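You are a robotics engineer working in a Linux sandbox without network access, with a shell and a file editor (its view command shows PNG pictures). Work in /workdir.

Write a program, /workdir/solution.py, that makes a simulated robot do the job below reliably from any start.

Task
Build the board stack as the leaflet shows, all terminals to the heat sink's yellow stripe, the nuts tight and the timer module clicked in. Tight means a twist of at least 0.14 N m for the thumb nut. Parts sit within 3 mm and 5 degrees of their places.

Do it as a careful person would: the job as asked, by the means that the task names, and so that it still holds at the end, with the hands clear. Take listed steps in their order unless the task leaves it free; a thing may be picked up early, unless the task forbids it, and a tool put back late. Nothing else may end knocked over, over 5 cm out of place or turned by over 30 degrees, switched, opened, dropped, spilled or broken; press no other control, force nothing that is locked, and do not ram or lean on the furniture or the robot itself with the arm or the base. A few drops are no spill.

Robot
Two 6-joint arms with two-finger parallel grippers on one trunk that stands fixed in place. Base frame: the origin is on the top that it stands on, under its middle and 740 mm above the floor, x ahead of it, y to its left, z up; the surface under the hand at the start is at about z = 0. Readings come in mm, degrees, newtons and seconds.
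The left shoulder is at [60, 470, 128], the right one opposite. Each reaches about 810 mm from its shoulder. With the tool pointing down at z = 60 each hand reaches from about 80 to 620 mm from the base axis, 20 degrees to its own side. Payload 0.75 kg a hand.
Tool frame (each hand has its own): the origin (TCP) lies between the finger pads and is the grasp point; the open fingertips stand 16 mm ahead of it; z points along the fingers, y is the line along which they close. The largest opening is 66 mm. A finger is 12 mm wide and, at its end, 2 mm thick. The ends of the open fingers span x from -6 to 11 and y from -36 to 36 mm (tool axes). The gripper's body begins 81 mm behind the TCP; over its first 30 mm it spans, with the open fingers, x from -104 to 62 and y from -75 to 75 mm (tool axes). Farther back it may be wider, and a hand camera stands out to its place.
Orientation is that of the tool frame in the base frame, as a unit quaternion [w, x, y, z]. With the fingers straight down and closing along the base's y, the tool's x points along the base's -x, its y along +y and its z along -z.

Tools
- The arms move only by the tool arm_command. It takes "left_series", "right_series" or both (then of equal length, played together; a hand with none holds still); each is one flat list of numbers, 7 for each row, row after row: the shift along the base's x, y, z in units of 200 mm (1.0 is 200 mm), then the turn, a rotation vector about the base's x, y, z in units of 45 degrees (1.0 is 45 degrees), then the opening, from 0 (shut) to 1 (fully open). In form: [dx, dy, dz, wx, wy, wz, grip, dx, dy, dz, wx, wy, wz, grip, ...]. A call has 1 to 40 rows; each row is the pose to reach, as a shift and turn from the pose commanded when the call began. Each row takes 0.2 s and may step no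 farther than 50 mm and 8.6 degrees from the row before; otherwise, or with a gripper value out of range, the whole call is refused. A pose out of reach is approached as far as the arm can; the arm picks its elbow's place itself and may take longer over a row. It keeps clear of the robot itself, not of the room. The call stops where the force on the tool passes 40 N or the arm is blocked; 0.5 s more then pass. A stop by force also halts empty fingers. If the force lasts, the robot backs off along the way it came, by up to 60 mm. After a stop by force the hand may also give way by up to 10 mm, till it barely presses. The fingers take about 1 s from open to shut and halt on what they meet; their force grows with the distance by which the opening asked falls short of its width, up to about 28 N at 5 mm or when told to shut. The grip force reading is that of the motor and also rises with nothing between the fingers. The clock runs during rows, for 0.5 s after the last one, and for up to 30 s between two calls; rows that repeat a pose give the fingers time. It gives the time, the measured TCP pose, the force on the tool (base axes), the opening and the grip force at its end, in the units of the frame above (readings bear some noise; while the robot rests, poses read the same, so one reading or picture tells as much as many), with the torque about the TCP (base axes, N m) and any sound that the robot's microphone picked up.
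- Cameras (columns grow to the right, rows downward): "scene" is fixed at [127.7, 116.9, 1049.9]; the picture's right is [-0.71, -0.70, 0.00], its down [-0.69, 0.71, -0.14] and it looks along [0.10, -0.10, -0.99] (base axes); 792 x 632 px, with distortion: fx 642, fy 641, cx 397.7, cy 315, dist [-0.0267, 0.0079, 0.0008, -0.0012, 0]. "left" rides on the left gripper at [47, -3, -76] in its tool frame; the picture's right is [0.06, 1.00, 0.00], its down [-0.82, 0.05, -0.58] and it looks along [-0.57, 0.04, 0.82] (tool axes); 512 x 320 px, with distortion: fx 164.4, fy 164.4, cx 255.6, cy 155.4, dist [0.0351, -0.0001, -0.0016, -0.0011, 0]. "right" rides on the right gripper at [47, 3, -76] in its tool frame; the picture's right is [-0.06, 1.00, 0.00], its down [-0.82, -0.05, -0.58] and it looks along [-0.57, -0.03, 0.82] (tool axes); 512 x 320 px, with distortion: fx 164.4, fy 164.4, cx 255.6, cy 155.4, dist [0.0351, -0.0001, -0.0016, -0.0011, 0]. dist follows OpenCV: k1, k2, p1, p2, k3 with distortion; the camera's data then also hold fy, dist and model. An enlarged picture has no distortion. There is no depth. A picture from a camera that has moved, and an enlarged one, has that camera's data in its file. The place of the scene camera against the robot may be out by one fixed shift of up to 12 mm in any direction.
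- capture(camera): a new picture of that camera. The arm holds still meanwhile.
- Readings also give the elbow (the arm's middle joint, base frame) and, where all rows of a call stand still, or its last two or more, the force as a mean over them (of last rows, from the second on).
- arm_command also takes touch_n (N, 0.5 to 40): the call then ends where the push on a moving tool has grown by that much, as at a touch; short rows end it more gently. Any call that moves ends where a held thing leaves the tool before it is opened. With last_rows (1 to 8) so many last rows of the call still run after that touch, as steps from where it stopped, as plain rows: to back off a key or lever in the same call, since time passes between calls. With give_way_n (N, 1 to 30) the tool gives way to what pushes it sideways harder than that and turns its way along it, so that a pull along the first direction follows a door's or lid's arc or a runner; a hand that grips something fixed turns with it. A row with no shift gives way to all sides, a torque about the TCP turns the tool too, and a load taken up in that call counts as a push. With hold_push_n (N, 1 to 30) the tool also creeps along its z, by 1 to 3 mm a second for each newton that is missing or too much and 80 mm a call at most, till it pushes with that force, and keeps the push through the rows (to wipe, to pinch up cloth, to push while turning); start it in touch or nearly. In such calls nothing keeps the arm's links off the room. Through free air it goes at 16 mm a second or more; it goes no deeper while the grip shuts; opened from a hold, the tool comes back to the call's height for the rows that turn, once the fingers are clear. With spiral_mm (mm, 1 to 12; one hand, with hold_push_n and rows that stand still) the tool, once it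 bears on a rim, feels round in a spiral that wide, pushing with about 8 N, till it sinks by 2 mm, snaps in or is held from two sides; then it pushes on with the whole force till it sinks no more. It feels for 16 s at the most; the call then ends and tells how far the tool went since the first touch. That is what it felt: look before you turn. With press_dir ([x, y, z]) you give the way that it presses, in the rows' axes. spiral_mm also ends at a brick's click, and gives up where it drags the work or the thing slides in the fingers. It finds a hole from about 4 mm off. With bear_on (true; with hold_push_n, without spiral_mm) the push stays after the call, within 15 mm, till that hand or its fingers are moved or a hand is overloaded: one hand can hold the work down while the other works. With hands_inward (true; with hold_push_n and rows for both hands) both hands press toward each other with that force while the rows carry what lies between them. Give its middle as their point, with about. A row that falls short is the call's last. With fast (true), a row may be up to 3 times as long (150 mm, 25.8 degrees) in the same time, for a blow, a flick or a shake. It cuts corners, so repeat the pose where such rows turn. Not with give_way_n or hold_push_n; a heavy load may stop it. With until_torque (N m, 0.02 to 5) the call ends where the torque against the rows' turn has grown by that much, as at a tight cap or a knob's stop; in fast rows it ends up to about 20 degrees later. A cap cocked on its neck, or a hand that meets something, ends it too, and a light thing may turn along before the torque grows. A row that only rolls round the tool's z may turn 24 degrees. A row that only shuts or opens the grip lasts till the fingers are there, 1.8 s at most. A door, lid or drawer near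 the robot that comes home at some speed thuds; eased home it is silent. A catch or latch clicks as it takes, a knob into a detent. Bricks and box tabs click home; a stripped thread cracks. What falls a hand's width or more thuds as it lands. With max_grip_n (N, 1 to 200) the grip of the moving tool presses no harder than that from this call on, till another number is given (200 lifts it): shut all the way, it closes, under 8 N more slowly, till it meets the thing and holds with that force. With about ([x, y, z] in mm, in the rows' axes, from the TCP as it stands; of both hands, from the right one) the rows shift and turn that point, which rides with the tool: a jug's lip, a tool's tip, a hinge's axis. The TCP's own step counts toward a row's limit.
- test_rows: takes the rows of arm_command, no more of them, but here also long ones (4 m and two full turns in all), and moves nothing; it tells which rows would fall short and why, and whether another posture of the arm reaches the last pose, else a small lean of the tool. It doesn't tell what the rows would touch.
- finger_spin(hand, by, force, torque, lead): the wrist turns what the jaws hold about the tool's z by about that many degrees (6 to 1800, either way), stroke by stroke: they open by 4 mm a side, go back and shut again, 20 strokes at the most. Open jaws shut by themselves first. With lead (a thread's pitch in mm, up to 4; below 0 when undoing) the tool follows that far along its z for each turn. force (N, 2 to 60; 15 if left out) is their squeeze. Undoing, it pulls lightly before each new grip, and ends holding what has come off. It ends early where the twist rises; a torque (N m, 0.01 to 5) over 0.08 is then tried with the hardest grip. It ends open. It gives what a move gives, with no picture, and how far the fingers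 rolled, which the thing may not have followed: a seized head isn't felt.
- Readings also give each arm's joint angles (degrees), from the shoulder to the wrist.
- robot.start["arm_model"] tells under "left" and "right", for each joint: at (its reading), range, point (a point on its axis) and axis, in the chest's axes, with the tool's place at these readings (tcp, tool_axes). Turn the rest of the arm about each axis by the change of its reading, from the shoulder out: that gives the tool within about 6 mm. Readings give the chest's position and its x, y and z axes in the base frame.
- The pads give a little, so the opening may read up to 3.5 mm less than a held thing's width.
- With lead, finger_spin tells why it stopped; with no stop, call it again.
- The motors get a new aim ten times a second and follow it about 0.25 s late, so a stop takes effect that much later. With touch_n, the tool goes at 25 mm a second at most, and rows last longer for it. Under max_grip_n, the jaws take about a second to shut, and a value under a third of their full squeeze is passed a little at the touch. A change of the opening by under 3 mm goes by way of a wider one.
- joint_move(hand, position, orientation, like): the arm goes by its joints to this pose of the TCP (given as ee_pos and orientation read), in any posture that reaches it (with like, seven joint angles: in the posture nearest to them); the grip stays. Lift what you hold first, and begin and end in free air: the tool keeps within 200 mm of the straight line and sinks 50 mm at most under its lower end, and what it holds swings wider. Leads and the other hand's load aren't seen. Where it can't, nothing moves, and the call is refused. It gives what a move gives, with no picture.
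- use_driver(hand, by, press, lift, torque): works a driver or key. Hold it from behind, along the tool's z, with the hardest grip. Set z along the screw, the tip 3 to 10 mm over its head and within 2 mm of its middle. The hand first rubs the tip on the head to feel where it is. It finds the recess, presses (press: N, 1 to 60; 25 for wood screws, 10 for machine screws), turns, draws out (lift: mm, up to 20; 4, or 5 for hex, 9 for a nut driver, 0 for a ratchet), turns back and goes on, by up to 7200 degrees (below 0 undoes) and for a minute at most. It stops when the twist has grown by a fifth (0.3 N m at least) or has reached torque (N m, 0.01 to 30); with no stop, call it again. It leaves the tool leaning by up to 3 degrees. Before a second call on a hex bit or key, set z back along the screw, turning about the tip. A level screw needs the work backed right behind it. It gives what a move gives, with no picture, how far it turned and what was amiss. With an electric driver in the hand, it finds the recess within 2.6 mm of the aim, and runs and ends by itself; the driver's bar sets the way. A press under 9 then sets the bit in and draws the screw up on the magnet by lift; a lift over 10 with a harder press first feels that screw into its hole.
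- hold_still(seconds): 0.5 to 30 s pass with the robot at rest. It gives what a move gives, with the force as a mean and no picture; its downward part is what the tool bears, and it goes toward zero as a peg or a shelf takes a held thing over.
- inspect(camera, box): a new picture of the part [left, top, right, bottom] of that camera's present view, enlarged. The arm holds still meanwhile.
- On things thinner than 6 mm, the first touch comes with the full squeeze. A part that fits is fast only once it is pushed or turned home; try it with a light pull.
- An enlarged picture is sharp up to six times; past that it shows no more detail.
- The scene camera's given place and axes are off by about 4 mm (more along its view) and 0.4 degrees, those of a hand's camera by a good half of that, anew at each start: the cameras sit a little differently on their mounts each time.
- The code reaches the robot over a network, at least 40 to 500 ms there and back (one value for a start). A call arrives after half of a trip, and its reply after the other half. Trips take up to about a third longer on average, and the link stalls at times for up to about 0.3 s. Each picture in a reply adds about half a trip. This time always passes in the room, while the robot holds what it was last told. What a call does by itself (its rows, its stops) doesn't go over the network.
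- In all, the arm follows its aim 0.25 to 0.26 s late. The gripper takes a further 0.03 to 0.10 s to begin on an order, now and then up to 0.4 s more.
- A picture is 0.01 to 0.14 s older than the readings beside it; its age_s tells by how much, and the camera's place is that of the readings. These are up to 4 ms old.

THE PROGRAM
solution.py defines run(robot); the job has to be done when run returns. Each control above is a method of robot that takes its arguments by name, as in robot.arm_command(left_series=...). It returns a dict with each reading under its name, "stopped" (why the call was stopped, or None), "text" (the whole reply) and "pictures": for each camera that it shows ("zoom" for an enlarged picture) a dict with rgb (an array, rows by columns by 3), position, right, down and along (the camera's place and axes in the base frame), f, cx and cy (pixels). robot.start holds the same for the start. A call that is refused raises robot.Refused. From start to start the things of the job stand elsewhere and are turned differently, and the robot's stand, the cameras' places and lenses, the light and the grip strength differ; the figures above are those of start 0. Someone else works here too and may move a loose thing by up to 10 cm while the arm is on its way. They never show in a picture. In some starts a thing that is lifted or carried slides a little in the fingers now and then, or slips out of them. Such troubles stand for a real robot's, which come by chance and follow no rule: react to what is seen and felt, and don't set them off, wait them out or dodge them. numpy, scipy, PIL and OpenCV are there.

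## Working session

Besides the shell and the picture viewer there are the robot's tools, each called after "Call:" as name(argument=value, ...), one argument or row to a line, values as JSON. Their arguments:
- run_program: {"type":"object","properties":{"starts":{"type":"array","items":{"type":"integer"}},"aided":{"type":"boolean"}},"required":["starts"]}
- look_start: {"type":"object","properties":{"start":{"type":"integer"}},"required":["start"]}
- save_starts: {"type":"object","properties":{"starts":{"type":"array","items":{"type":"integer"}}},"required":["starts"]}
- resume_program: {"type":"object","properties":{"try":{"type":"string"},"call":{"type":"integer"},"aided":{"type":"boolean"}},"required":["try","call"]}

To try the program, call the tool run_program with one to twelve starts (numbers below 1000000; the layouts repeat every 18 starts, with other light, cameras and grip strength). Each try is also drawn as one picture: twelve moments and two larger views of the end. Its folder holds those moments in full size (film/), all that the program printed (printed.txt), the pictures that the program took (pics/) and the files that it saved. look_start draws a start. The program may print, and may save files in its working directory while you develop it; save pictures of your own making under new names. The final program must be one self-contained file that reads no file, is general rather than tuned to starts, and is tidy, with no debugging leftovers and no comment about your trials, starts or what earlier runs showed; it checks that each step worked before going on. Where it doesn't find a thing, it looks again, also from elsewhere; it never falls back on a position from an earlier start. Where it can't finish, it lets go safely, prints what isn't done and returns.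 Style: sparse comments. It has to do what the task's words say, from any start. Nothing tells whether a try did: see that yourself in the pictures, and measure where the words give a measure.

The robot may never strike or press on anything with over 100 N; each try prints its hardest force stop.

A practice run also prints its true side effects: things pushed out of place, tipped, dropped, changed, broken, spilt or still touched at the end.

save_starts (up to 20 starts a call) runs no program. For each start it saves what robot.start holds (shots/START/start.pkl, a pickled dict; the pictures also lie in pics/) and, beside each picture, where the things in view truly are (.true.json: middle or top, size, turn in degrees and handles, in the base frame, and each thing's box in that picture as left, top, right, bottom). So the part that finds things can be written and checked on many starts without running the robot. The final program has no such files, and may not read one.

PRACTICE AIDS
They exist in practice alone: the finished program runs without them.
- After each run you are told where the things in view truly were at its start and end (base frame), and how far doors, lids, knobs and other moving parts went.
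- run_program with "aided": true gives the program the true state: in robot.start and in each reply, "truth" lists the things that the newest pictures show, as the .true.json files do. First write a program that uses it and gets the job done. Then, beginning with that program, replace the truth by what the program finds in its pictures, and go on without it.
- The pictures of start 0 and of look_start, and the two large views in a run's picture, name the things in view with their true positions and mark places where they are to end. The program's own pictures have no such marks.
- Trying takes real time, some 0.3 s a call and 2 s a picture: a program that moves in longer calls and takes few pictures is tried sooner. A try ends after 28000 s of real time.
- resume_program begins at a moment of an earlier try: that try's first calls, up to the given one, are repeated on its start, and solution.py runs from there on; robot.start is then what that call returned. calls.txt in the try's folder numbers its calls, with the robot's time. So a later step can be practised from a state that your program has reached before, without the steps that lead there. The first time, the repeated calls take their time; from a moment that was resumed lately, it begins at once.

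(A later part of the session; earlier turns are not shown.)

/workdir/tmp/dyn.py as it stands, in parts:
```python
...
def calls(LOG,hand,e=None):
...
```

View /workdir/tmp/ends046.png

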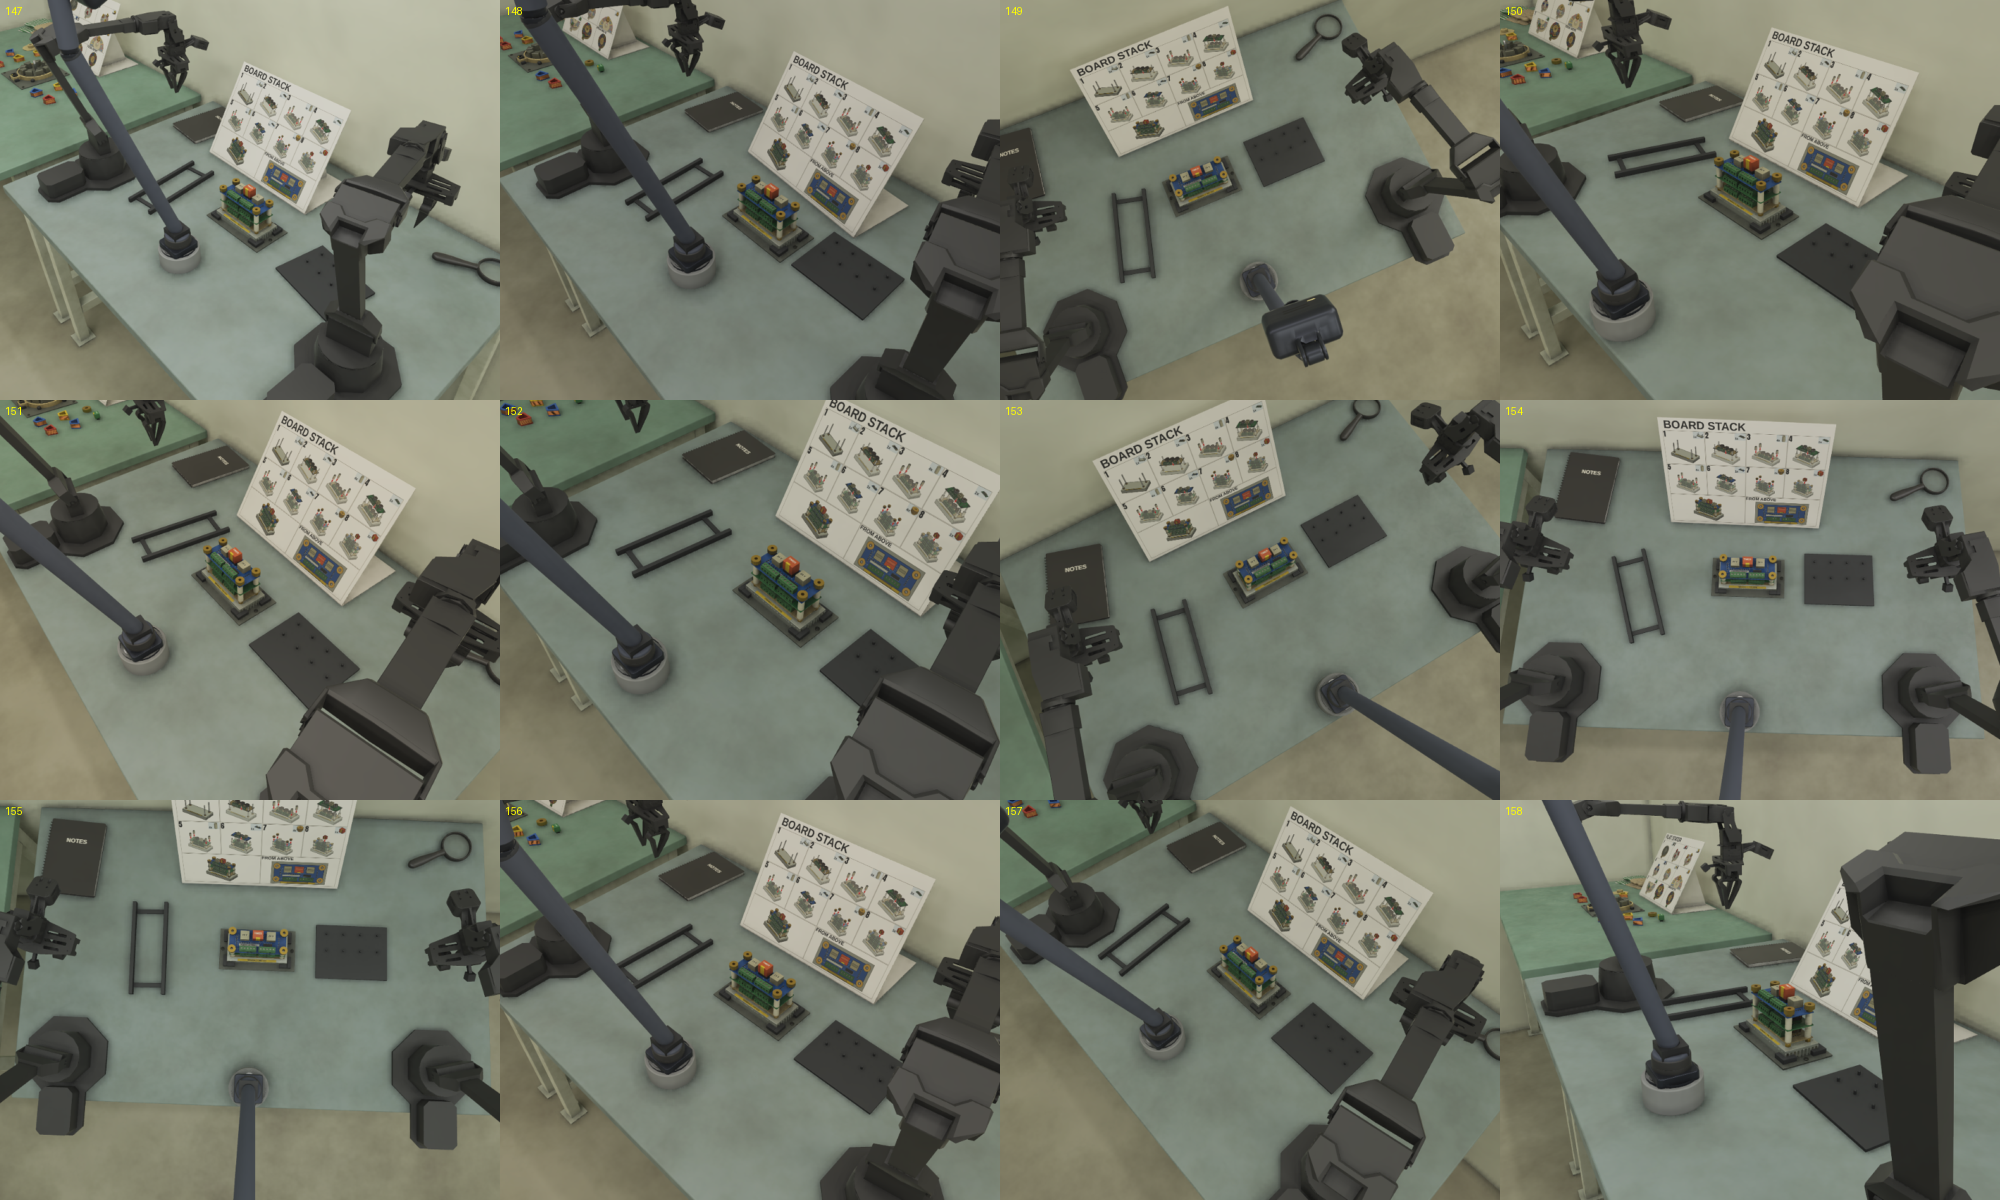

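View /workdir/tmp/last046.png

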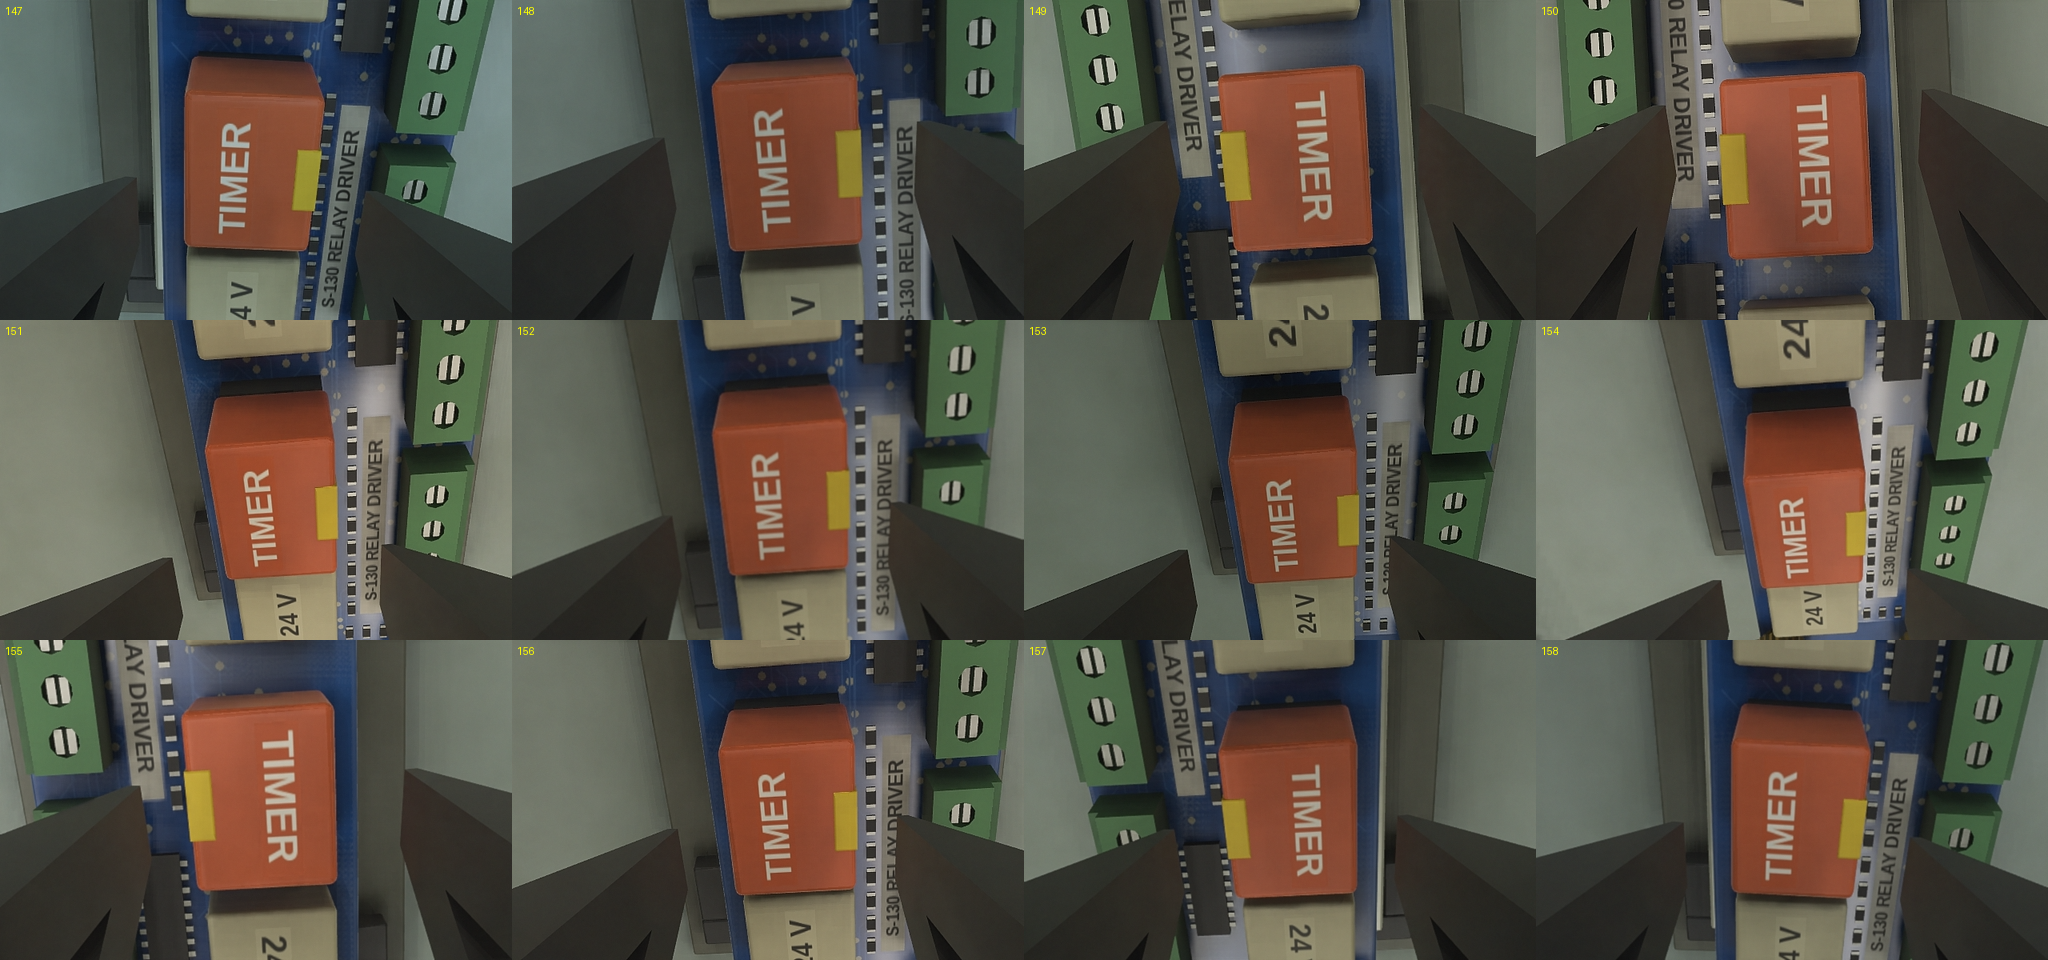

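```bash
cd /workdir && python3 - <<'E'
import glob
for s in range(147,159):
    L=[l.split() for l in open(f'runs/046_start{s}/calls.txt') if l.split() and l.split()[0].isdigit()]
    caps=[(int(l[0]),float(l[1])) for l in L if l[3]=='capture']
    extra=[' '.join(l) for l in L if len(l)>4]
    print(s,len(caps),[int(b[1]-a[1]) for a,b in zip(caps,caps[1:]+[(0,float(L[-1][1]))])], extra[:3])
    print('    ',[f.split('/')[-1].split('_')[0] for f in sorted(glob.glob(f'runs/046_start{s}/pics/*scene.png'))], [l[3][:3] for l in L[-9:]])
E
cat tmp/w2.py
```

```text
147 22 [0, 30, 37, 32, 34, 1, 37, 31, 0, 44, 0, 62, 32, 29, 28, 149, 161, 153, 20, 0, 185, 41] []
     ['000', '037', '038', '063', '096', '122', '148', '149', '179', '201', '202', '235', '236', '278', '303', '327', '348', '425', '506', '582', '597', '598', '694'] ['ins', 'arm', 'arm', 'arm', 'arm', 'arm', 'arm', 'ins', 'arm']
148 18 [0, 34, 31, 34, 33, 33, 40, 30, 32, 0, 36, 32, 33, 139, 147, 140, 146, 39] []
     ['000', '037', '038', '063', '091', '118', '144', '170', '195', '220', '244', '245', '274', '298', '322', '389', '457', '524', '592'] ['arm', 'arm', 'arm', 'arm', 'arm', 'arm', 'arm', 'ins', 'arm']
149 17 [0, 53, 31, 32, 35, 65, 32, 30, 43, 31, 38, 30, 155, 187, 159, 150, 42] []
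     ['000', '037', '038', '066', '094', '120', '147', '190', '213', '237', '265', '289', '313', '336', '410', '496', '570', '636'] ['hol', 'ins', 'arm', 'arm', 'arm', 'arm', 'arm', 'ins', 'arm']
150 18 [0, 39, 32, 32, 37, 33, 40, 36, 60, 36, 0, 46, 29, 150, 170, 175, 188, 35] []
     ['000', '037', '038', '063', '091', '118', '146', '171', '197', '226', '269', '295', '296', '330', '351', '428', '512', '597', '694'] ['hol', 'ins', 'arm', 'arm', 'arm', 'arm', 'arm', 'ins', 'arm']
151 17 [0, 58, 43, 38, 38, 39, 39, 40, 37, 36, 35, 34, 187, 165, 170, 157, 42] []
     ['000', '038', '039', '067', '097', '123', '149', '175', '198', '224', '248', '272', '296', '318', '399', '473', '542', '604'] ['ins', 'arm', 'arm', 'arm', 'arm', 'arm', 'arm', 'ins', 'arm']
152 18 [0, 35, 35, 53, 38, 35, 53, 36, 33, 1, 82, 32, 39, 161, 151, 161, 149, 71] []
     ['000', '038', '039', '064', '092', '128', '155', '180', '208', '234', '258', '259', '318', '342', '366', '438', '502', '575', '638'] ['arm', 'arm', 'arm', 'arm', 'arm', 'arm', 'arm', 'ins', 'arm']
153 17 [0, 37, 36, 46, 35, 37, 36, 36, 38, 35, 36, 38, 184, 196, 156, 167, 42] []
     ['000', '038', '039', '065', '093', '122', '147', '173', '196', '221', '247', '271', '295', '317', '401', '489', '552', '622'] ['hol', 'ins', 'arm', 'arm', 'arm', 'arm', 'arm', 'ins', 'arm']
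154 17 [0, 37, 39, 34, 36, 34, 36, 38, 35, 38, 36, 61, 211, 212, 165, 170, 54] []
     ['000', '039', '040', '067', '098', '125', '151', '176', '200', '226', '251', '276', '301', '331', '433', '538', '614', '691'] ['arm', 'arm', 'arm', 'arm', 'arm', 'arm', 'arm', 'ins', 'arm']
155 17 [0, 39, 32, 31, 31, 30, 38, 32, 31, 31, 29, 33, 220, 179, 149, 163, 66] []
     ['000', '036', '037', '068', '096', '123', '149', '175', '203', '229', '254', '278', '302', '326', '428', '515', '590', '672'] ['ins', 'arm', 'arm', 'arm', 'arm', 'arm', 'arm', 'ins', 'arm']
156 19 [0, 36, 46, 40, 38, 39, 1, 89, 44, 37, 35, 35, 39, 203, 182, 172, 0, 240, 38] []
     ['000', '038', '039', '065', '100', '128', '154', '181', '182', '235', '265', '289', '313', '337', '361', '459', '542', '618', '619', '732'] ['hol', 'ins', 'arm', 'arm', 'arm', 'arm', 'arm', 'ins', 'arm']
157 17 [0, 52, 32, 35, 47, 32, 34, 31, 37, 31, 33, 32, 146, 152, 172, 145, 40] []
     ['000', '037', '038', '066', '093', '120', '147', '172', '196', '221', '248', '272', '297', '320', '393', '468', '551', '618'] ['arm', 'arm', 'arm', 'arm', 'arm', 'arm', 'arm', 'ins', 'arm']
158 17 [0, 53, 35, 35, 44, 37, 35, 33, 35, 33, 34, 31, 146, 149, 146, 149, 35] []
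     ['000', '038', '039', '067', '095', '121', '153', '180', '203', '228', '252', '276', '300', '322', '387', '457', '521', '583'] ['hol', 'ins', 'arm', 'arm', 'arm', 'arm', 'arm', 'ins', 'arm']
import sys,json
sys.path.insert(0,'/workdir/dev')
from tools import *
from PIL import Image
d='/workdir/runs/%s/pics/'%sys.argv[1];a,b,cols,w=map(int,sys.argv[2:6])
fs=[f for f in sorted(glob.glob(d+'*.png')) if a<=int(os.path.basename(f).split('_')[0])<=b]
ims=[]
for f in fs:
    im=np.asarray(Image.open(f).convert('RGB'));k=min(w/im.shape[1],w*.8/im.shape[0])
    im=cv2.resize(im,None,fx=k,fy=k,interpolation=cv2.INTER_AREA);o=np.zeros((int(w*.8)+1,w+1,3),np.uint8);o[:im.shape[0],:im.shape[1]]=im
    cv2.putText(o,os.path.basename(f)[:3],(2,12),0,0.45,(255,255,0),1)
    ims.append(o)
print(len(ims))
while len(ims)%cols: ims.append(ims[0]*0)
Image.fromarray(np.vstack([np.hstack(ims[i:i+cols]) for i in range(0,len(ims),cols)])).save('/workdir/tmp/a.png')
```

```bash
cd /workdir && python3 tmp/w2.py 046_start147 582 630 6 320
```

```text
12
```

View /workdir/tmp/a.png

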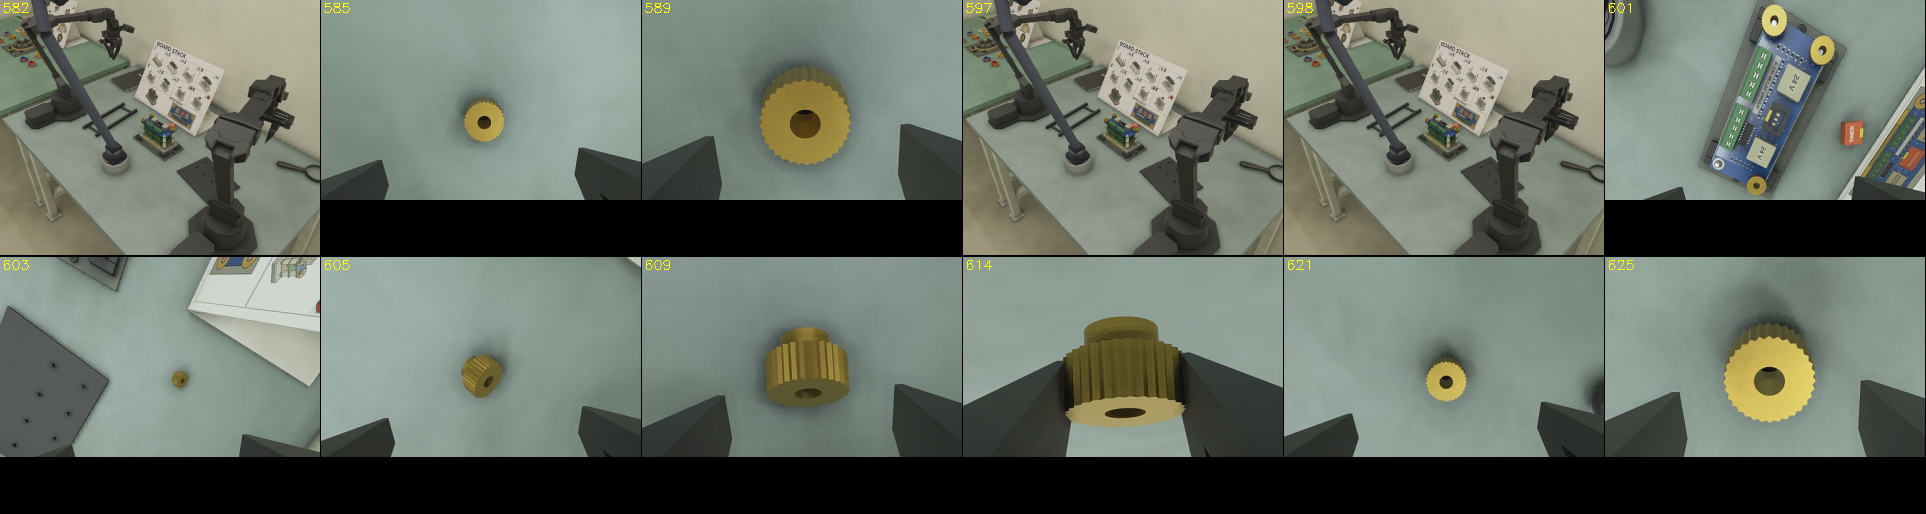

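```bash
cd /workdir && grep -n "#" solution.py | grep -v "# -----" ; grep -n -i -E "\b(start [0-9]|trial|run [0-9]|earlier|todo:|fixme|hack)\b" solution.py; grep -n -E "^import|^from|imwrite|\.save\(|np\.load|\bopen\(" solution.py
```

```text
219:# The heat sink's frame lies on the table, x along it, the yellow stripe towards -y. A board's
220:# frame lies in its upper face, the terminals towards -y. Small parts have theirs in the middle.
1313:        # The tool leans so that the wrist lies on the stud's axis: shoulder and elbow then stand still.
1665:            if kind is SPACER:  # seen end on, its tilt in the fingers cannot be measured
2076:        if arm.gap > arm.opening + 2:  # empty fingers stay as they are, so as to push nothing aside
2201:            # Turn back before lifting: a nut that the thread has caught would take the heat sink along.
2297:        if angle(move.put[:3, 2], -EZ) > 50:  # a hold that lays the hand low is not tried twice
6:import contextlib
7:import functools
8:import itertools
10:import cv2
11:import numpy as np
12:from scipy.spatial import ConvexHull
13:from scipy.spatial.transform import Rotation
```

Call:
run_program(
  starts=[159,160,161,162,163,164,165,166,167,168,169,170],
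)

```text
start 159: the program ran to its end; ended at 1183 s after 642 calls; force stops 0; side effects: none; picture: runs/047_start159/film.png
truly, at the start (base frame, mm): stacking board middle [370.0, 250.0, 23.0], turned 62.0 degrees; stacking board middle [93.0, 301.0, 17.0], turned 10.0 degrees; stacking board middle [254.0, 234.0, 19.0], turned -118.0 degrees; spacer middle [422.0, 54.0, 12.0], turned 111.0 degrees; spacer middle [337.0, -90.0, 12.0], turned -135.0 degrees; spacer middle [425.0, -309.0, 12.0], turned 23.0 degrees; spacer middle [218.0, 42.0, 12.0], turned -169.0 degrees; spacer middle [436.0, -139.0, 12.0], turned -149.0 degrees; spacer middle [395.0, 119.0, 12.0], turned 21.0 degrees; spacer middle [428.0, -341.0, 12.0], turned -26.0 degrees; spacer middle [228.0, -56.0, 12.0], turned 149.0 degrees; thumb nut middle [476.0, -302.0, 7.0], turned 151.0 degrees; thumb nut middle [215.0, 93.0, 7.0], turned 161.0 degrees; thumb nut middle [438.0, -184.0, 7.0], turned 169.0 degrees; thumb nut middle [530.0, -183.0, 7.0], turned 41.0 degrees; timer module middle [402.0, -37.0, 14.0], turned 76.0 degrees
truly, at the end (base frame, mm): stacking board middle [307.0, 39.0, 41.0], turned -90.0 degrees; stacking board middle [307.0, 40.0, 67.0], turned -90.0 degrees; stacking board middle [307.0, 40.0, 94.0], turned -90.0 degrees; spacer middle [329.0, 102.0, 46.0], turned 76.0 degrees; spacer middle [330.0, -23.0, 46.0], turned -137.0 degrees; spacer middle [286.0, -23.0, 46.0], turned 68.0 degrees; spacer middle [285.0, -24.0, 73.0], turned 175.0 degrees; spacer middle [329.0, -23.0, 73.0], turned -141.0 degrees; spacer middle [329.0, 102.0, 73.0], turned 6.0 degrees; spacer middle [285.0, 102.0, 73.0], turned -35.0 degrees; spacer middle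 [285.0, 102.0, 46.0], turned 163.0 degrees; thumb nut middle [329.0, -24.0, 94.0], turned -69.0 degrees; thumb nut middle [329.0, 102.0, 94.0], turned -82.0 degrees; thumb nut middle [285.0, 102.0, 94.0], turned -21.0 degrees; thumb nut middle [285.0, -24.0, 94.0], turned 123.0 degrees; timer module middle [319.0, 40.0, 102.0], turned -91.0 degrees

start 160: the program ran to its end; ended at 1123 s after 621 calls; force stops 0; side effects: none; picture: runs/047_start160/film.png
truly, at the start (base frame, mm): stacking board middle [430.0, 363.0, 9.0], turned -53.0 degrees; stacking board middle [266.0, 388.0, 17.0], turned -28.0 degrees; stacking board middle [84.0, 235.0, 9.0], turned 73.0 degrees; spacer middle [107.0, -33.0, 12.0], turned -49.0 degrees; spacer middle [373.0, 56.0, 12.0], turned -12.0 degrees; spacer middle [374.0, -190.0, 12.0], turned -69.0 degrees; spacer middle [35.0, -102.0, 12.0], turned -24.0 degrees; spacer middle [254.0, 186.0, 12.0], turned -121.0 degrees; spacer middle [160.0, 48.0, 12.0], turned -105.0 degrees; spacer middle [332.0, -336.0, 12.0], turned -3.0 degrees; spacer middle [63.0, -195.0, 12.0], turned -24.0 degrees; thumb nut middle [223.0, -72.0, 7.0], turned -11.0 degrees; thumb nut middle [311.0, -302.0, 13.0], turned 108.0 degrees; thumb nut middle [285.0, -146.0, 13.0], turned -34.0 degrees; thumb nut middle [149.0, 1.0, 7.0], turned -4.0 degrees; timer module middle [144.0, -114.0, 14.0], turned -62.0 degrees
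truly, at the end (base frame, mm): stacking board middle [259.0, 40.0, 41.0], turned -90.0 degrees; stacking board middle [259.0, 41.0, 67.0], turned -90.0 degrees; stacking board middle [258.0, 41.0, 94.0], turned -90.0 degrees; spacer middle [237.0, -22.0, 46.0], turned -70.0 degrees; spacer middle [280.0, 104.0, 73.0], turned -12.0 degrees; spacer middle [281.0, -22.0, 46.0], turned -53.0 degrees; spacer middle [236.0, 104.0, 73.0], turned -8.0 degrees; spacer middle [281.0, 103.0, 46.0], turned -123.0 degrees; spacer middle [237.0, 103.0, 46.0], turned -107.0 degrees; spacer middle [280.0, -22.0, 73.0], turned 47.0 degrees; spacer middle [237.0, -22.0, 73.0], turned -39.0 degrees; thumb nut middle [237.0, 104.0, 94.0], turned -28.0 degrees; thumb nut middle [237.0, -22.0, 94.0], turned 161.0 degrees; thumb nut middle [281.0, -22.0, 94.0], turned 71.0 degrees; thumb nut middle [281.0, 104.0, 94.0], turned 119.0 degrees; timer module middle [270.0, 41.0, 102.0], turned -91.0 degrees

start 161: the program ran to its end; ended at 1548 s after 720 calls; force stops 0; side effects: none; picture: runs/047_start161/film.png
truly, at the start (base frame, mm): stacking board middle [465.0, 304.0, 12.0], turned -157.0 degrees; stacking board middle [192.0, 343.0, 20.0], turned 99.0 degrees; stacking board middle [441.0, 118.0, 9.0], turned -4.0 degrees; spacer middle [257.0, -71.0, 12.0], turned 56.0 degrees; spacer middle [269.0, 75.0, 12.0], turned -7.0 degrees; spacer middle [438.0, -133.0, 12.0], turned -8.0 degrees; spacer middle [162.0, -331.0, 12.0], turned -128.0 degrees; spacer middle [273.0, -126.0, 12.0], turned -23.0 degrees; spacer middle [562.0, -327.0, 12.0], turned 40.0 degrees; spacer middle [210.0, -151.0, 12.0], turned 82.0 degrees; spacer middle [276.0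, -312.0, 6.0], turned 90.0 degrees; thumb nut middle [65.0, -154.0, 7.0], turned 17.0 degrees; thumb nut middle [235.0, -21.0, 7.0], turned 35.0 degrees; thumb nut middle [342.0, -339.0, 13.0], turned -149.0 degrees; thumb nut middle [493.0, -88.0, 7.0], turned -123.0 degrees; timer module middle [146.0, -182.0, 14.0], turned 116.0 degrees
truly, at the end (base frame, mm): stacking board middle [359.0, -9.0, 41.0], turned -90.0 degrees; stacking board middle [359.0, -10.0, 67.0], turned -90.0 degrees; stacking board middle [358.0, -9.0, 94.0], turned -90.0 degrees; spacer middle [380.0, 54.0, 46.0], turned 42.0 degrees; spacer middle [336.0, 53.0, 46.0], turned 27.0 degrees; spacer middle [380.0, -72.0, 73.0], turned -13.0 degrees; spacer middle [336.0, 53.0, 73.0], turned 7.0 degrees; spacer middle [381.0, -72.0, 46.0], turned -22.0 degrees; spacer middle [336.0, -72.0, 73.0], turned 84.0 degrees; spacer middle [337.0, -72.0, 46.0], turned 68.0 degrees; spacer middle [380.0, 54.0, 73.0], turned -67.0 degrees; thumb nut middle [381.0, -72.0, 94.0], turned 93.0 degrees; thumb nut middle [380.0, 54.0, 94.0], turned 156.0 degrees; thumb nut middle [336.0, 54.0, 94.0], turned 41.0 degrees; thumb nut middle [337.0, -72.0, 94.0], turned 157.0 degrees; timer module middle [370.0, -10.0, 102.0], turned -89.0 degrees

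start 162: the program ran to its end; ended at 1307 s after 650 calls; force stops 0; side effects: none; picture: runs/047_start162/film.png
truly, at the start (base frame, mm): stacking board middle [469.0, 210.0, 9.0], turned 67.0 degrees; stacking board middle [200.0, 294.0, 18.0], turned -139.0 degrees; stacking board middle [341.0, 395.0, 23.0], turned -82.0 degrees; spacer middle [476.0, 83.0, 12.0], turned 100.0 degrees; spacer middle [402.0, -106.0, 18.0], turned -164.0 degrees; spacer middle [448.0, -39.0, 12.0], turned 73.0 degrees; spacer middle [412.0, -40.0, 12.0], turned -56.0 degrees; spacer middle [235.0, 135.0, 12.0], turned -120.0 degrees; spacer middle [297.0, -331.0, 12.0], turned 4.0 degrees; spacer middle [480.0, -120.0, 12.0], turned -28.0 degrees; spacer middle [465.0, 37.0, 12.0], turned -177.0 degrees; thumb nut middle [260.0, -68.0, 7.0], turned 131.0 degrees; thumb nut middle [223.0, -265.0, 7.0], turned 155.0 degrees; thumb nut middle [319.0, -278.0, 7.0], turned -76.0 degrees; thumb nut middle [256.0, 86.0, 7.0], turned 101.0 degrees; timer module middle [255.0, 181.0, 14.0], turned 4.0 degrees
truly, at the end (base frame, mm): stacking board middle [359.0, 89.0, 41.0], turned -90.0 degrees; stacking board middle [359.0, 89.0, 67.0], turned -90.0 degrees; stacking board middle [358.0, 90.0, 94.0], turned -91.0 degrees; spacer middle [337.0, 153.0, 46.0], turned 100.0 degrees; spacer middle [336.0, 27.0, 46.0], turned -150.0 degrees; spacer middle [336.0, 27.0, 73.0], turned 89.0 degrees; spacer middle [336.0, 152.0, 73.0], turned -62.0 degrees; spacer middle [380.0, 26.0, 46.0], turned 5.0 degrees; spacer middle [380.0, 27.0, 73.0], turned -46.0 degrees; spacer middle [380.0, 153.0, 73.0], turned -175.0 degrees; thumb nut middle [337.0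, 152.0, 94.0], turned 101.0 degrees; thumb nut middle [336.0, 26.0, 94.0], turned -55.0 degrees; thumb nut middle [380.0, 26.0, 94.0], turned 21.0 degrees; thumb nut middle [381.0, 152.0, 94.0], turned -136.0 degrees; timer module middle [370.0, 90.0, 102.0], turned -90.0 degrees; board rest middle [341.0, 395.0, 7.0], turned -82.0 degrees

start 163: the program ran to its end; ended at 1143 s after 675 calls; force stops 0; side effects: none; picture: runs/047_start163/film.png
truly, at the start (base frame, mm): stacking board middle [345.0, 257.0, 21.0], turned -178.0 degrees; stacking board middle [76.0, 220.0, 17.0], turned -79.0 degrees; stacking board middle [205.0, 266.0, 23.0], turned -74.0 degrees; spacer middle [385.0, 94.0, 12.0], turned 170.0 degrees; spacer middle [375.0, -271.0, 12.0], turned -124.0 degrees; spacer middle [300.0, -172.0, 18.0], turned -144.0 degrees; spacer middle [84.0, -272.0, 12.0], turned 125.0 degrees; spacer middle [386.0, -20.0, 12.0], turned -61.0 degrees; spacer middle [348.0, -115.0, 12.0], turned 159.0 degrees; spacer middle [80.0, -20.0, 12.0], turned -71.0 degrees; spacer middle [420.0, -209.0, 12.0], turned -56.0 degrees; thumb nut middle [115.0, -223.0, 7.0], turned 24.0 degrees; thumb nut middle [340.0, -41.0, 7.0], turned -38.0 degrees; thumb nut middle [399.0, -152.0, 7.0], turned 44.0 degrees; thumb nut middle [384.0, -90.0, 7.0], turned 118.0 degrees; timer module middle [141.0, 34.0, 14.0], turned -162.0 degrees
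truly, at the end (base frame, mm): stacking board middle [257.0, 39.0, 41.0], turned -90.0 degrees; stacking board middle [257.0, 40.0, 67.0], turned -90.0 degrees; stacking board middle [257.0, 39.0, 94.0], turned -91.0 degrees; spacer middle [280.0, 102.0, 73.0], turned 153.0 degrees; spacer middle [236.0, -23.0, 46.0], turned -82.0 degrees; spacer middle [279.0, -23.0, 46.0], turned -133.0 degrees; spacer middle [236.0, 102.0, 73.0], turned -144.0 degrees; spacer middle [279.0, -24.0, 73.0], turned -46.0 degrees; spacer middle [236.0, 102.0, 46.0], turned -172.0 degrees; spacer middle [235.0, -24.0, 73.0], turned -11.0 degrees; thumb nut middle [279.0, -24.0, 94.0], turned 124.0 degrees; thumb nut middle [280.0, 102.0, 94.0], turned -76.0 degrees; thumb nut middle [236.0, 102.0, 94.0], turned 120.0 degrees; thumb nut middle [235.0, -24.0, 94.0], turned -122.0 degrees; timer module middle [269.0, 39.0, 102.0], turned -91.0 degrees; board rest middle [229.0, 230.0, 7.0], turned -91.0 degrees

start 164: the program ran to its end; ended at 1729 s after 765 calls; force stops 0; side effects: none; picture: runs/047_start164/film.png
truly, at the start (base frame, mm): stacking board middle [140.0, 253.0, 18.0], turned 15.0 degrees; stacking board middle [172.0, 89.0, 9.0], turned -179.0 degrees; stacking board middle [325.0, 349.0, 18.0], turned -37.0 degrees; spacer middle [447.0, -84.0, 12.0], turned 163.0 degrees; spacer middle [216.0, -215.0, 12.0], turned -119.0 degrees; spacer middle [258.0, -234.0, 12.0], turned 130.0 degrees; spacer middle [422.0, -225.0, 18.0], turned 23.0 degrees; spacer middle [242.0, -165.0, 12.0], turned -156.0 degrees; spacer middle [456.0, -379.0, 6.0], turned -11.0 degrees; spacer middle [500.0, -244.0, 6.0], turned 86.0 degrees; spacer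 middle [446.0, -24.0, 12.0], turned -158.0 degrees; thumb nut middle [444.0, 15.0, 7.0], turned -139.0 degrees; thumb nut middle [344.0, 132.0, 7.0], turned 75.0 degrees; thumb nut middle [308.0, -420.0, 7.0], turned -3.0 degrees; thumb nut middle [270.0, -73.0, 7.0], turned 61.0 degrees; timer module middle [116.0, -220.0, 14.0], turned -11.0 degrees
truly, at the end (base frame, mm): stacking board middle [358.0, -9.0, 41.0], turned -90.0 degrees; stacking board middle [358.0, -10.0, 67.0], turned -90.0 degrees; stacking board middle [358.0, -9.0, 94.0], turned -90.0 degrees; spacer middle [380.0, -72.0, 73.0], turned 156.0 degrees; spacer middle [381.0, -72.0, 46.0], turned -117.0 degrees; spacer middle [336.0, -73.0, 46.0], turned 104.0 degrees; spacer middle [380.0, 53.0, 46.0], turned 9.0 degrees; spacer middle [336.0, 53.0, 46.0], turned -109.0 degrees; spacer middle [380.0, 54.0, 73.0], turned -158.0 degrees; spacer middle [336.0, 54.0, 73.0], turned -37.0 degrees; spacer middle [336.0, -72.0, 73.0], turned -158.0 degrees; thumb nut middle [336.0, -72.0, 94.0], turned -95.0 degrees; thumb nut middle [380.0, 54.0, 94.0], turned 176.0 degrees; thumb nut middle [380.0, -72.0, 94.0], turned 143.0 degrees; thumb nut middle [336.0, 54.0, 94.0], turned -137.0 degrees; timer module middle [370.0, -8.0, 102.0], turned -90.0 degrees

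start 165: the program ran to its end; ended at 1191 s after 630 calls; force stops 0; side effects: none; picture: runs/047_start165/film.png
truly, at the start (base frame, mm): stacking board middle [242.0, 296.0, 21.0], turned -161.0 degrees; stacking board middle [21.0, 256.0, 18.0], turned 169.0 degrees; stacking board middle [35.0, 126.0, 9.0], turned -9.0 degrees; spacer middle [106.0, 45.0, 12.0], turned -77.0 degrees; spacer middle [272.0, -306.0, 18.0], turned -128.0 degrees; spacer middle [-75.0, -162.0, 12.0], turned -9.0 degrees; spacer middle [330.0, -408.0, 12.0], turned 95.0 degrees; spacer middle [472.0, -217.0, 12.0], turned -177.0 degrees; spacer middle [319.0, -47.0, 12.0], turned -15.0 degrees; spacer middle [419.0, -284.0, 12.0], turned 180.0 degrees; spacer middle [371.0, -324.0, 12.0], turned -176.0 degrees; thumb nut middle [17.0, -201.0, 7.0], turned -57.0 degrees; thumb nut middle [345.0, -164.0, 7.0], turned -106.0 degrees; thumb nut middle [234.0, -153.0, 7.0], turned 92.0 degrees; thumb nut middle [131.0, -128.0, 7.0], turned -123.0 degrees; timer module middle [313.0, 16.0, 14.0], turned 121.0 degrees
truly, at the end (base frame, mm): stacking board middle [208.0, -11.0, 41.0], turned -91.0 degrees; stacking board middle [208.0, -11.0, 67.0], turned -91.0 degrees; stacking board middle [208.0, -10.0, 94.0], turned -91.0 degrees; spacer middle [230.0, 53.0, 73.0], turned -99.0 degrees; spacer middle [187.0, 53.0, 73.0], turned -56.0 degrees; spacer middle [186.0, -73.0, 46.0], turned 151.0 degrees; spacer middle [186.0, -73.0, 73.0], turned 0.0 degrees; spacer middle [187.0, 52.0, 46.0], turned -133.0 degrees; spacer middle [230.0, -74.0, 46.0], turned -134.0 degrees; thumb nut middle [185.0, -73.0, 94.0], turned 21.0 degrees; thumb nut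 middle [231.0, 52.0, 94.0], turned 3.0 degrees; thumb nut middle [187.0, 53.0, 94.0], turned -138.0 degrees; thumb nut middle [229.0, -74.0, 94.0], turned -30.0 degrees; timer module middle [220.0, -10.0, 102.0], turned -91.0 degrees; peg plate middle [203.0, -287.0, 7.0], turned -100.0 degrees; notebook middle [468.0, 470.0, 7.0], turned -96.0 degrees

start 166: the program ran to its end; ended at 1117 s after 593 calls; force stops 0; side effects: none; picture: runs/047_start166/film.png
truly, at the start (base frame, mm): stacking board middle [276.0, 308.0, 17.0], turned -104.0 degrees; stacking board middle [4.0, 173.0, 20.0], turned 59.0 degrees; stacking board middle [130.0, 248.0, 23.0], turned -86.0 degrees; spacer middle [54.0, -125.0, 12.0], turned 175.0 degrees; spacer middle [195.0, -370.0, 12.0], turned -148.0 degrees; spacer middle [135.0, -195.0, 12.0], turned 28.0 degrees; spacer middle [291.0, -52.0, 12.0], turned 27.0 degrees; spacer middle [205.0, -422.0, 12.0], turned -4.0 degrees; spacer middle [74.0, -70.0, 12.0], turned 6.0 degrees; spacer middle [94.0, 5.0, 12.0], turned 41.0 degrees; spacer middle [134.0, 67.0, 12.0], turned 42.0 degrees; thumb nut middle [199.0, 163.0, 7.0], turned -164.0 degrees; thumb nut middle [93.0, -123.0, 7.0], turned 53.0 degrees; thumb nut middle [228.0, -249.0, 13.0], turned -133.0 degrees; thumb nut middle [432.0, -245.0, 7.0], turned 105.0 degrees; timer module middle [67.0, -334.0, 14.0], turned -111.0 degrees
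truly, at the end (base frame, mm): stacking board middle [208.0, -10.0, 41.0], turned -90.0 degrees; stacking board middle [209.0, -10.0, 67.0], turned -90.0 degrees; stacking board middle [208.0, -10.0, 94.0], turned -90.0 degrees; spacer middle [187.0, 53.0, 73.0], turned -80.0 degrees; spacer middle [187.0, -73.0, 46.0], turned 28.0 degrees; spacer middle [187.0, -73.0, 73.0], turned 46.0 degrees; spacer middle [230.0, -73.0, 73.0], turned 39.0 degrees; spacer middle [231.0, -74.0, 46.0], turned -11.0 degrees; spacer middle [186.0, 53.0, 46.0], turned -23.0 degrees; thumb nut middle [231.0, 52.0, 94.0], turned -68.0 degrees; thumb nut middle [186.0, -74.0, 94.0], turned 139.0 degrees; thumb nut middle [230.0, -74.0, 94.0], turned -21.0 degrees; thumb nut middle [187.0, 52.0, 94.0], turned 168.0 degrees; timer module middle [220.0, -11.0, 102.0], turned -90.0 degrees; notebook middle [468.0, 470.0, 7.0], turned -96.0 degrees; peg plate middle [240.0, -225.0, 7.0], turned -89.0 degrees

start 167: the program ran to its end; ended at 1318 s after 611 calls; force stops 0; side effects: none; picture: runs/047_start167/film.png
truly, at the start (base frame, mm): stacking board middle [382.0, 298.0, 19.0], turned 4.0 degrees; stacking board middle [82.0, 279.0, 18.0], turned 174.0 degrees; stacking board middle [252.0, 265.0, 23.0], turned -104.0 degrees; spacer middle [147.0, -358.0, 12.0], turned -112.0 degrees; spacer middle [269.0, -103.0, 6.0], turned 1.0 degrees; spacer middle [413.0, -72.0, 12.0], turned -35.0 degrees; spacer middle [113.0, -142.0, 12.0], turned -137.0 degrees; spacer middle [393.0, 11.0, 12.0], turned -5.0 degrees; spacer middle [402.0, 163.0, 12.0], turned 164.0 degrees; spacer middle [420.0, 109.0, 12.0], turned 104.0 degrees; spacer middle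 [272.0, -175.0, 18.0], turned -130.0 degrees; thumb nut middle [462.0, -224.0, 7.0], turned 121.0 degrees; thumb nut middle [198.0, -164.0, 7.0], turned 109.0 degrees; thumb nut middle [180.0, -241.0, 7.0], turned -38.0 degrees; thumb nut middle [187.0, -89.0, 7.0], turned -28.0 degrees; timer module middle [341.0, -340.0, 14.0], turned 118.0 degrees
truly, at the end (base frame, mm): stacking board middle [307.0, 41.0, 41.0], turned -90.0 degrees; stacking board middle [308.0, 41.0, 67.0], turned -90.0 degrees; stacking board middle [308.0, 40.0, 94.0], turned -90.0 degrees; spacer middle [330.0, -23.0, 73.0], turned 131.0 degrees; spacer middle [286.0, -23.0, 46.0], turned 82.0 degrees; spacer middle [286.0, -23.0, 73.0], turned -20.0 degrees; spacer middle [329.0, 104.0, 73.0], turned -4.0 degrees; spacer middle [329.0, 103.0, 46.0], turned 145.0 degrees; spacer middle [286.0, 104.0, 46.0], turned 106.0 degrees; spacer middle [330.0, -22.0, 46.0], turned -101.0 degrees; thumb nut middle [286.0, 104.0, 94.0], turned -73.0 degrees; thumb nut middle [330.0, -22.0, 94.0], turned -150.0 degrees; thumb nut middle [286.0, -22.0, 94.0], turned 56.0 degrees; thumb nut middle [330.0, 104.0, 94.0], turned -51.0 degrees; timer module middle [319.0, 40.0, 102.0], turned -90.0 degrees; board rest middle [252.0, 265.0, 7.0], turned -104.0 degrees

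start 168: the program ran to its end; ended at 1344 s after 670 calls; force stops 0; side effects: none; picture: runs/047_start168/film.png
truly, at the start (base frame, mm): stacking board middle [404.0, 259.0, 19.0], turned -122.0 degrees; stacking board middle [239.0, 334.0, 18.0], turned 64.0 degrees; stacking board middle [314.0, 487.0, 18.0], turned 135.0 degrees; spacer middle [272.0, -15.0, 12.0], turned -68.0 degrees; spacer middle [418.0, -253.0, 18.0], turned 178.0 degrees; spacer middle [456.0, 18.0, 12.0], turned -1.0 degrees; spacer middle [309.0, -173.0, 18.0], turned 156.0 degrees; spacer middle [533.0, -134.0, 12.0], turned 151.0 degrees; spacer middle [207.0, -153.0, 12.0], turned 141.0 degrees; spacer middle [211.0, 91.0, 12.0], turned 62.0 degrees; spacer middle [180.0, -111.0, 12.0], turned 111.0 degrees; thumb nut middle [211.0, -275.0, 7.0], turned -37.0 degrees; thumb nut middle [255.0, -234.0, 7.0], turned 64.0 degrees; thumb nut middle [459.0, 55.0, 7.0], turned -155.0 degrees; thumb nut middle [463.0, -299.0, 7.0], turned -178.0 degrees; timer module middle [399.0, -292.0, 14.0], turned -105.0 degrees
truly, at the end (base frame, mm): stacking board middle [359.0, 90.0, 41.0], turned -90.0 degrees; stacking board middle [359.0, 91.0, 67.0], turned -90.0 degrees; stacking board middle [358.0, 90.0, 94.0], turned -90.0 degrees; spacer middle [336.0, 153.0, 46.0], turned -53.0 degrees; spacer middle [381.0, 28.0, 46.0], turned -158.0 degrees; spacer middle [336.0, 153.0, 73.0], turned -2.0 degrees; spacer middle [336.0, 27.0, 46.0], turned 143.0 degrees; spacer middle [337.0, 27.0, 73.0], turned 177.0 degrees; spacer middle [381.0, 27.0, 73.0], turned 82.0 degrees; thumb nut middle [337.0, 27.0, 94.0], turned 128.0 degrees; thumb nut middle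 [381.0, 27.0, 94.0], turned -132.0 degrees; thumb nut middle [381.0, 153.0, 94.0], turned 153.0 degrees; thumb nut middle [337.0, 153.0, 94.0], turned 20.0 degrees; timer module middle [370.0, 89.0, 103.0], turned -90.0 degrees; board rest middle [346.0, 385.0, 7.0], turned -110.0 degrees; peg plate middle [361.0, -160.0, 7.0], turned -90.0 degrees

start 169: the program ran to its end; ended at 1260 s after 609 calls; force stops 0; side effects: none; picture: runs/047_start169/film.png
truly, at the start (base frame, mm): stacking board middle [286.0, 247.0, 23.0], turned 131.0 degrees; stacking board middle [124.0, 197.0, 17.0], turned 97.0 degrees; stacking board middle [368.0, 88.0, 9.0], turned -90.0 degrees; spacer middle [367.0, -216.0, 12.0], turned -14.0 degrees; spacer middle [223.0, -198.0, 18.0], turned -151.0 degrees; spacer middle [192.0, -237.0, 18.0], turned -99.0 degrees; spacer middle [124.0, -24.0, 12.0], turned 148.0 degrees; spacer middle [362.0, -75.0, 12.0], turned -66.0 degrees; spacer middle [15.0, -273.0, 12.0], turned -108.0 degrees; spacer middle [446.0, -258.0, 12.0], turned -46.0 degrees; spacer middle [87.0, -98.0, 12.0], turned 66.0 degrees; thumb nut middle [359.0, -131.0, 7.0], turned -52.0 degrees; thumb nut middle [250.0, -118.0, 13.0], turned -147.0 degrees; thumb nut middle [165.0, -75.0, 7.0], turned 154.0 degrees; thumb nut middle [56.0, -49.0, 7.0], turned -98.0 degrees; timer module middle [367.0, -261.0, 14.0], turned 135.0 degrees
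truly, at the end (base frame, mm): stacking board middle [258.0, 40.0, 41.0], turned -90.0 degrees; stacking board middle [258.0, 40.0, 67.0], turned -90.0 degrees; stacking board middle [257.0, 40.0, 94.0], turned -90.0 degrees; spacer middle [236.0, 103.0, 73.0], turned 32.0 degrees; spacer middle [236.0, -23.0, 46.0], turned -135.0 degrees; spacer middle [279.0, -23.0, 73.0], turned -48.0 degrees; spacer middle [235.0, -23.0, 73.0], turned -141.0 degrees; spacer middle [280.0, -23.0, 46.0], turned -4.0 degrees; spacer middle [236.0, 102.0, 46.0], turned 97.0 degrees; thumb nut middle [279.0, -24.0, 94.0], turned 61.0 degrees; thumb nut middle [235.0, -23.0, 94.0], turned -32.0 degrees; thumb nut middle [236.0, 103.0, 94.0], turned 114.0 degrees; thumb nut middle [280.0, 102.0, 94.0], turned -5.0 degrees; timer module middle [269.0, 40.0, 102.0], turned -90.0 degrees; board rest middle [261.0, 280.0, 7.0], turned -99.0 degrees; peg plate middle [260.0, -210.0, 7.0], turned -90.0 degrees

start 170: the program ran to its end; ended at 1148 s after 597 calls; force stops 0; side effects: none; picture: runs/047_start170/film.png
truly, at the start (base frame, mm): stacking board middle [430.0, 252.0, 16.0], turned 30.0 degrees; stacking board middle [155.0, 310.0, 21.0], turned 109.0 degrees; stacking board middle [263.0, 260.0, 23.0], turned -92.0 degrees; spacer middle [452.0, -55.0, 12.0], turned -155.0 degrees; spacer middle [229.0, 50.0, 12.0], turned -25.0 degrees; spacer middle [249.0, -385.0, 18.0], turned -38.0 degrees; spacer middle [92.0, -107.0, 12.0], turned -175.0 degrees; spacer middle [320.0, -403.0, 18.0], turned -135.0 degrees; spacer middle [197.0, -18.0, 12.0], turned 111.0 degrees; spacer middle [213.0, -213.0, 12.0], turned -65.0 degrees; spacer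 middle [428.0, -23.0, 12.0], turned -158.0 degrees; thumb nut middle [184.0, -76.0, 7.0], turned 106.0 degrees; thumb nut middle [432.0, -99.0, 7.0], turned 95.0 degrees; thumb nut middle [281.0, -183.0, 7.0], turned -16.0 degrees; thumb nut middle [163.0, -372.0, 7.0], turned -6.0 degrees; timer module middle [205.0, -440.0, 14.0], turned 127.0 degrees
truly, at the end (base frame, mm): stacking board middle [308.0, -61.0, 41.0], turned -90.0 degrees; stacking board middle [307.0, -61.0, 67.0], turned -91.0 degrees; stacking board middle [307.0, -61.0, 94.0], turned -91.0 degrees; spacer middle [329.0, -123.0, 73.0], turned -158.0 degrees; spacer middle [329.0, -123.0, 46.0], turned -8.0 degrees; spacer middle [286.0, 2.0, 46.0], turned -97.0 degrees; spacer middle [286.0, 2.0, 73.0], turned 129.0 degrees; spacer middle [285.0, -123.0, 46.0], turned -79.0 degrees; spacer middle [286.0, -123.0, 73.0], turned -158.0 degrees; thumb nut middle [286.0, 3.0, 94.0], turned -161.0 degrees; thumb nut middle [285.0, -123.0, 94.0], turned -151.0 degrees; thumb nut middle [330.0, 2.0, 94.0], turned 89.0 degrees; thumb nut middle [329.0, -124.0, 94.0], turned 104.0 degrees; timer module middle [319.0, -60.0, 102.0], turned -91.0 degrees; peg plate middle [312.0, -316.0, 7.0], turned -91.0 degrees; board rest middle [251.0, 238.0, 7.0], turned -98.0 degrees
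```

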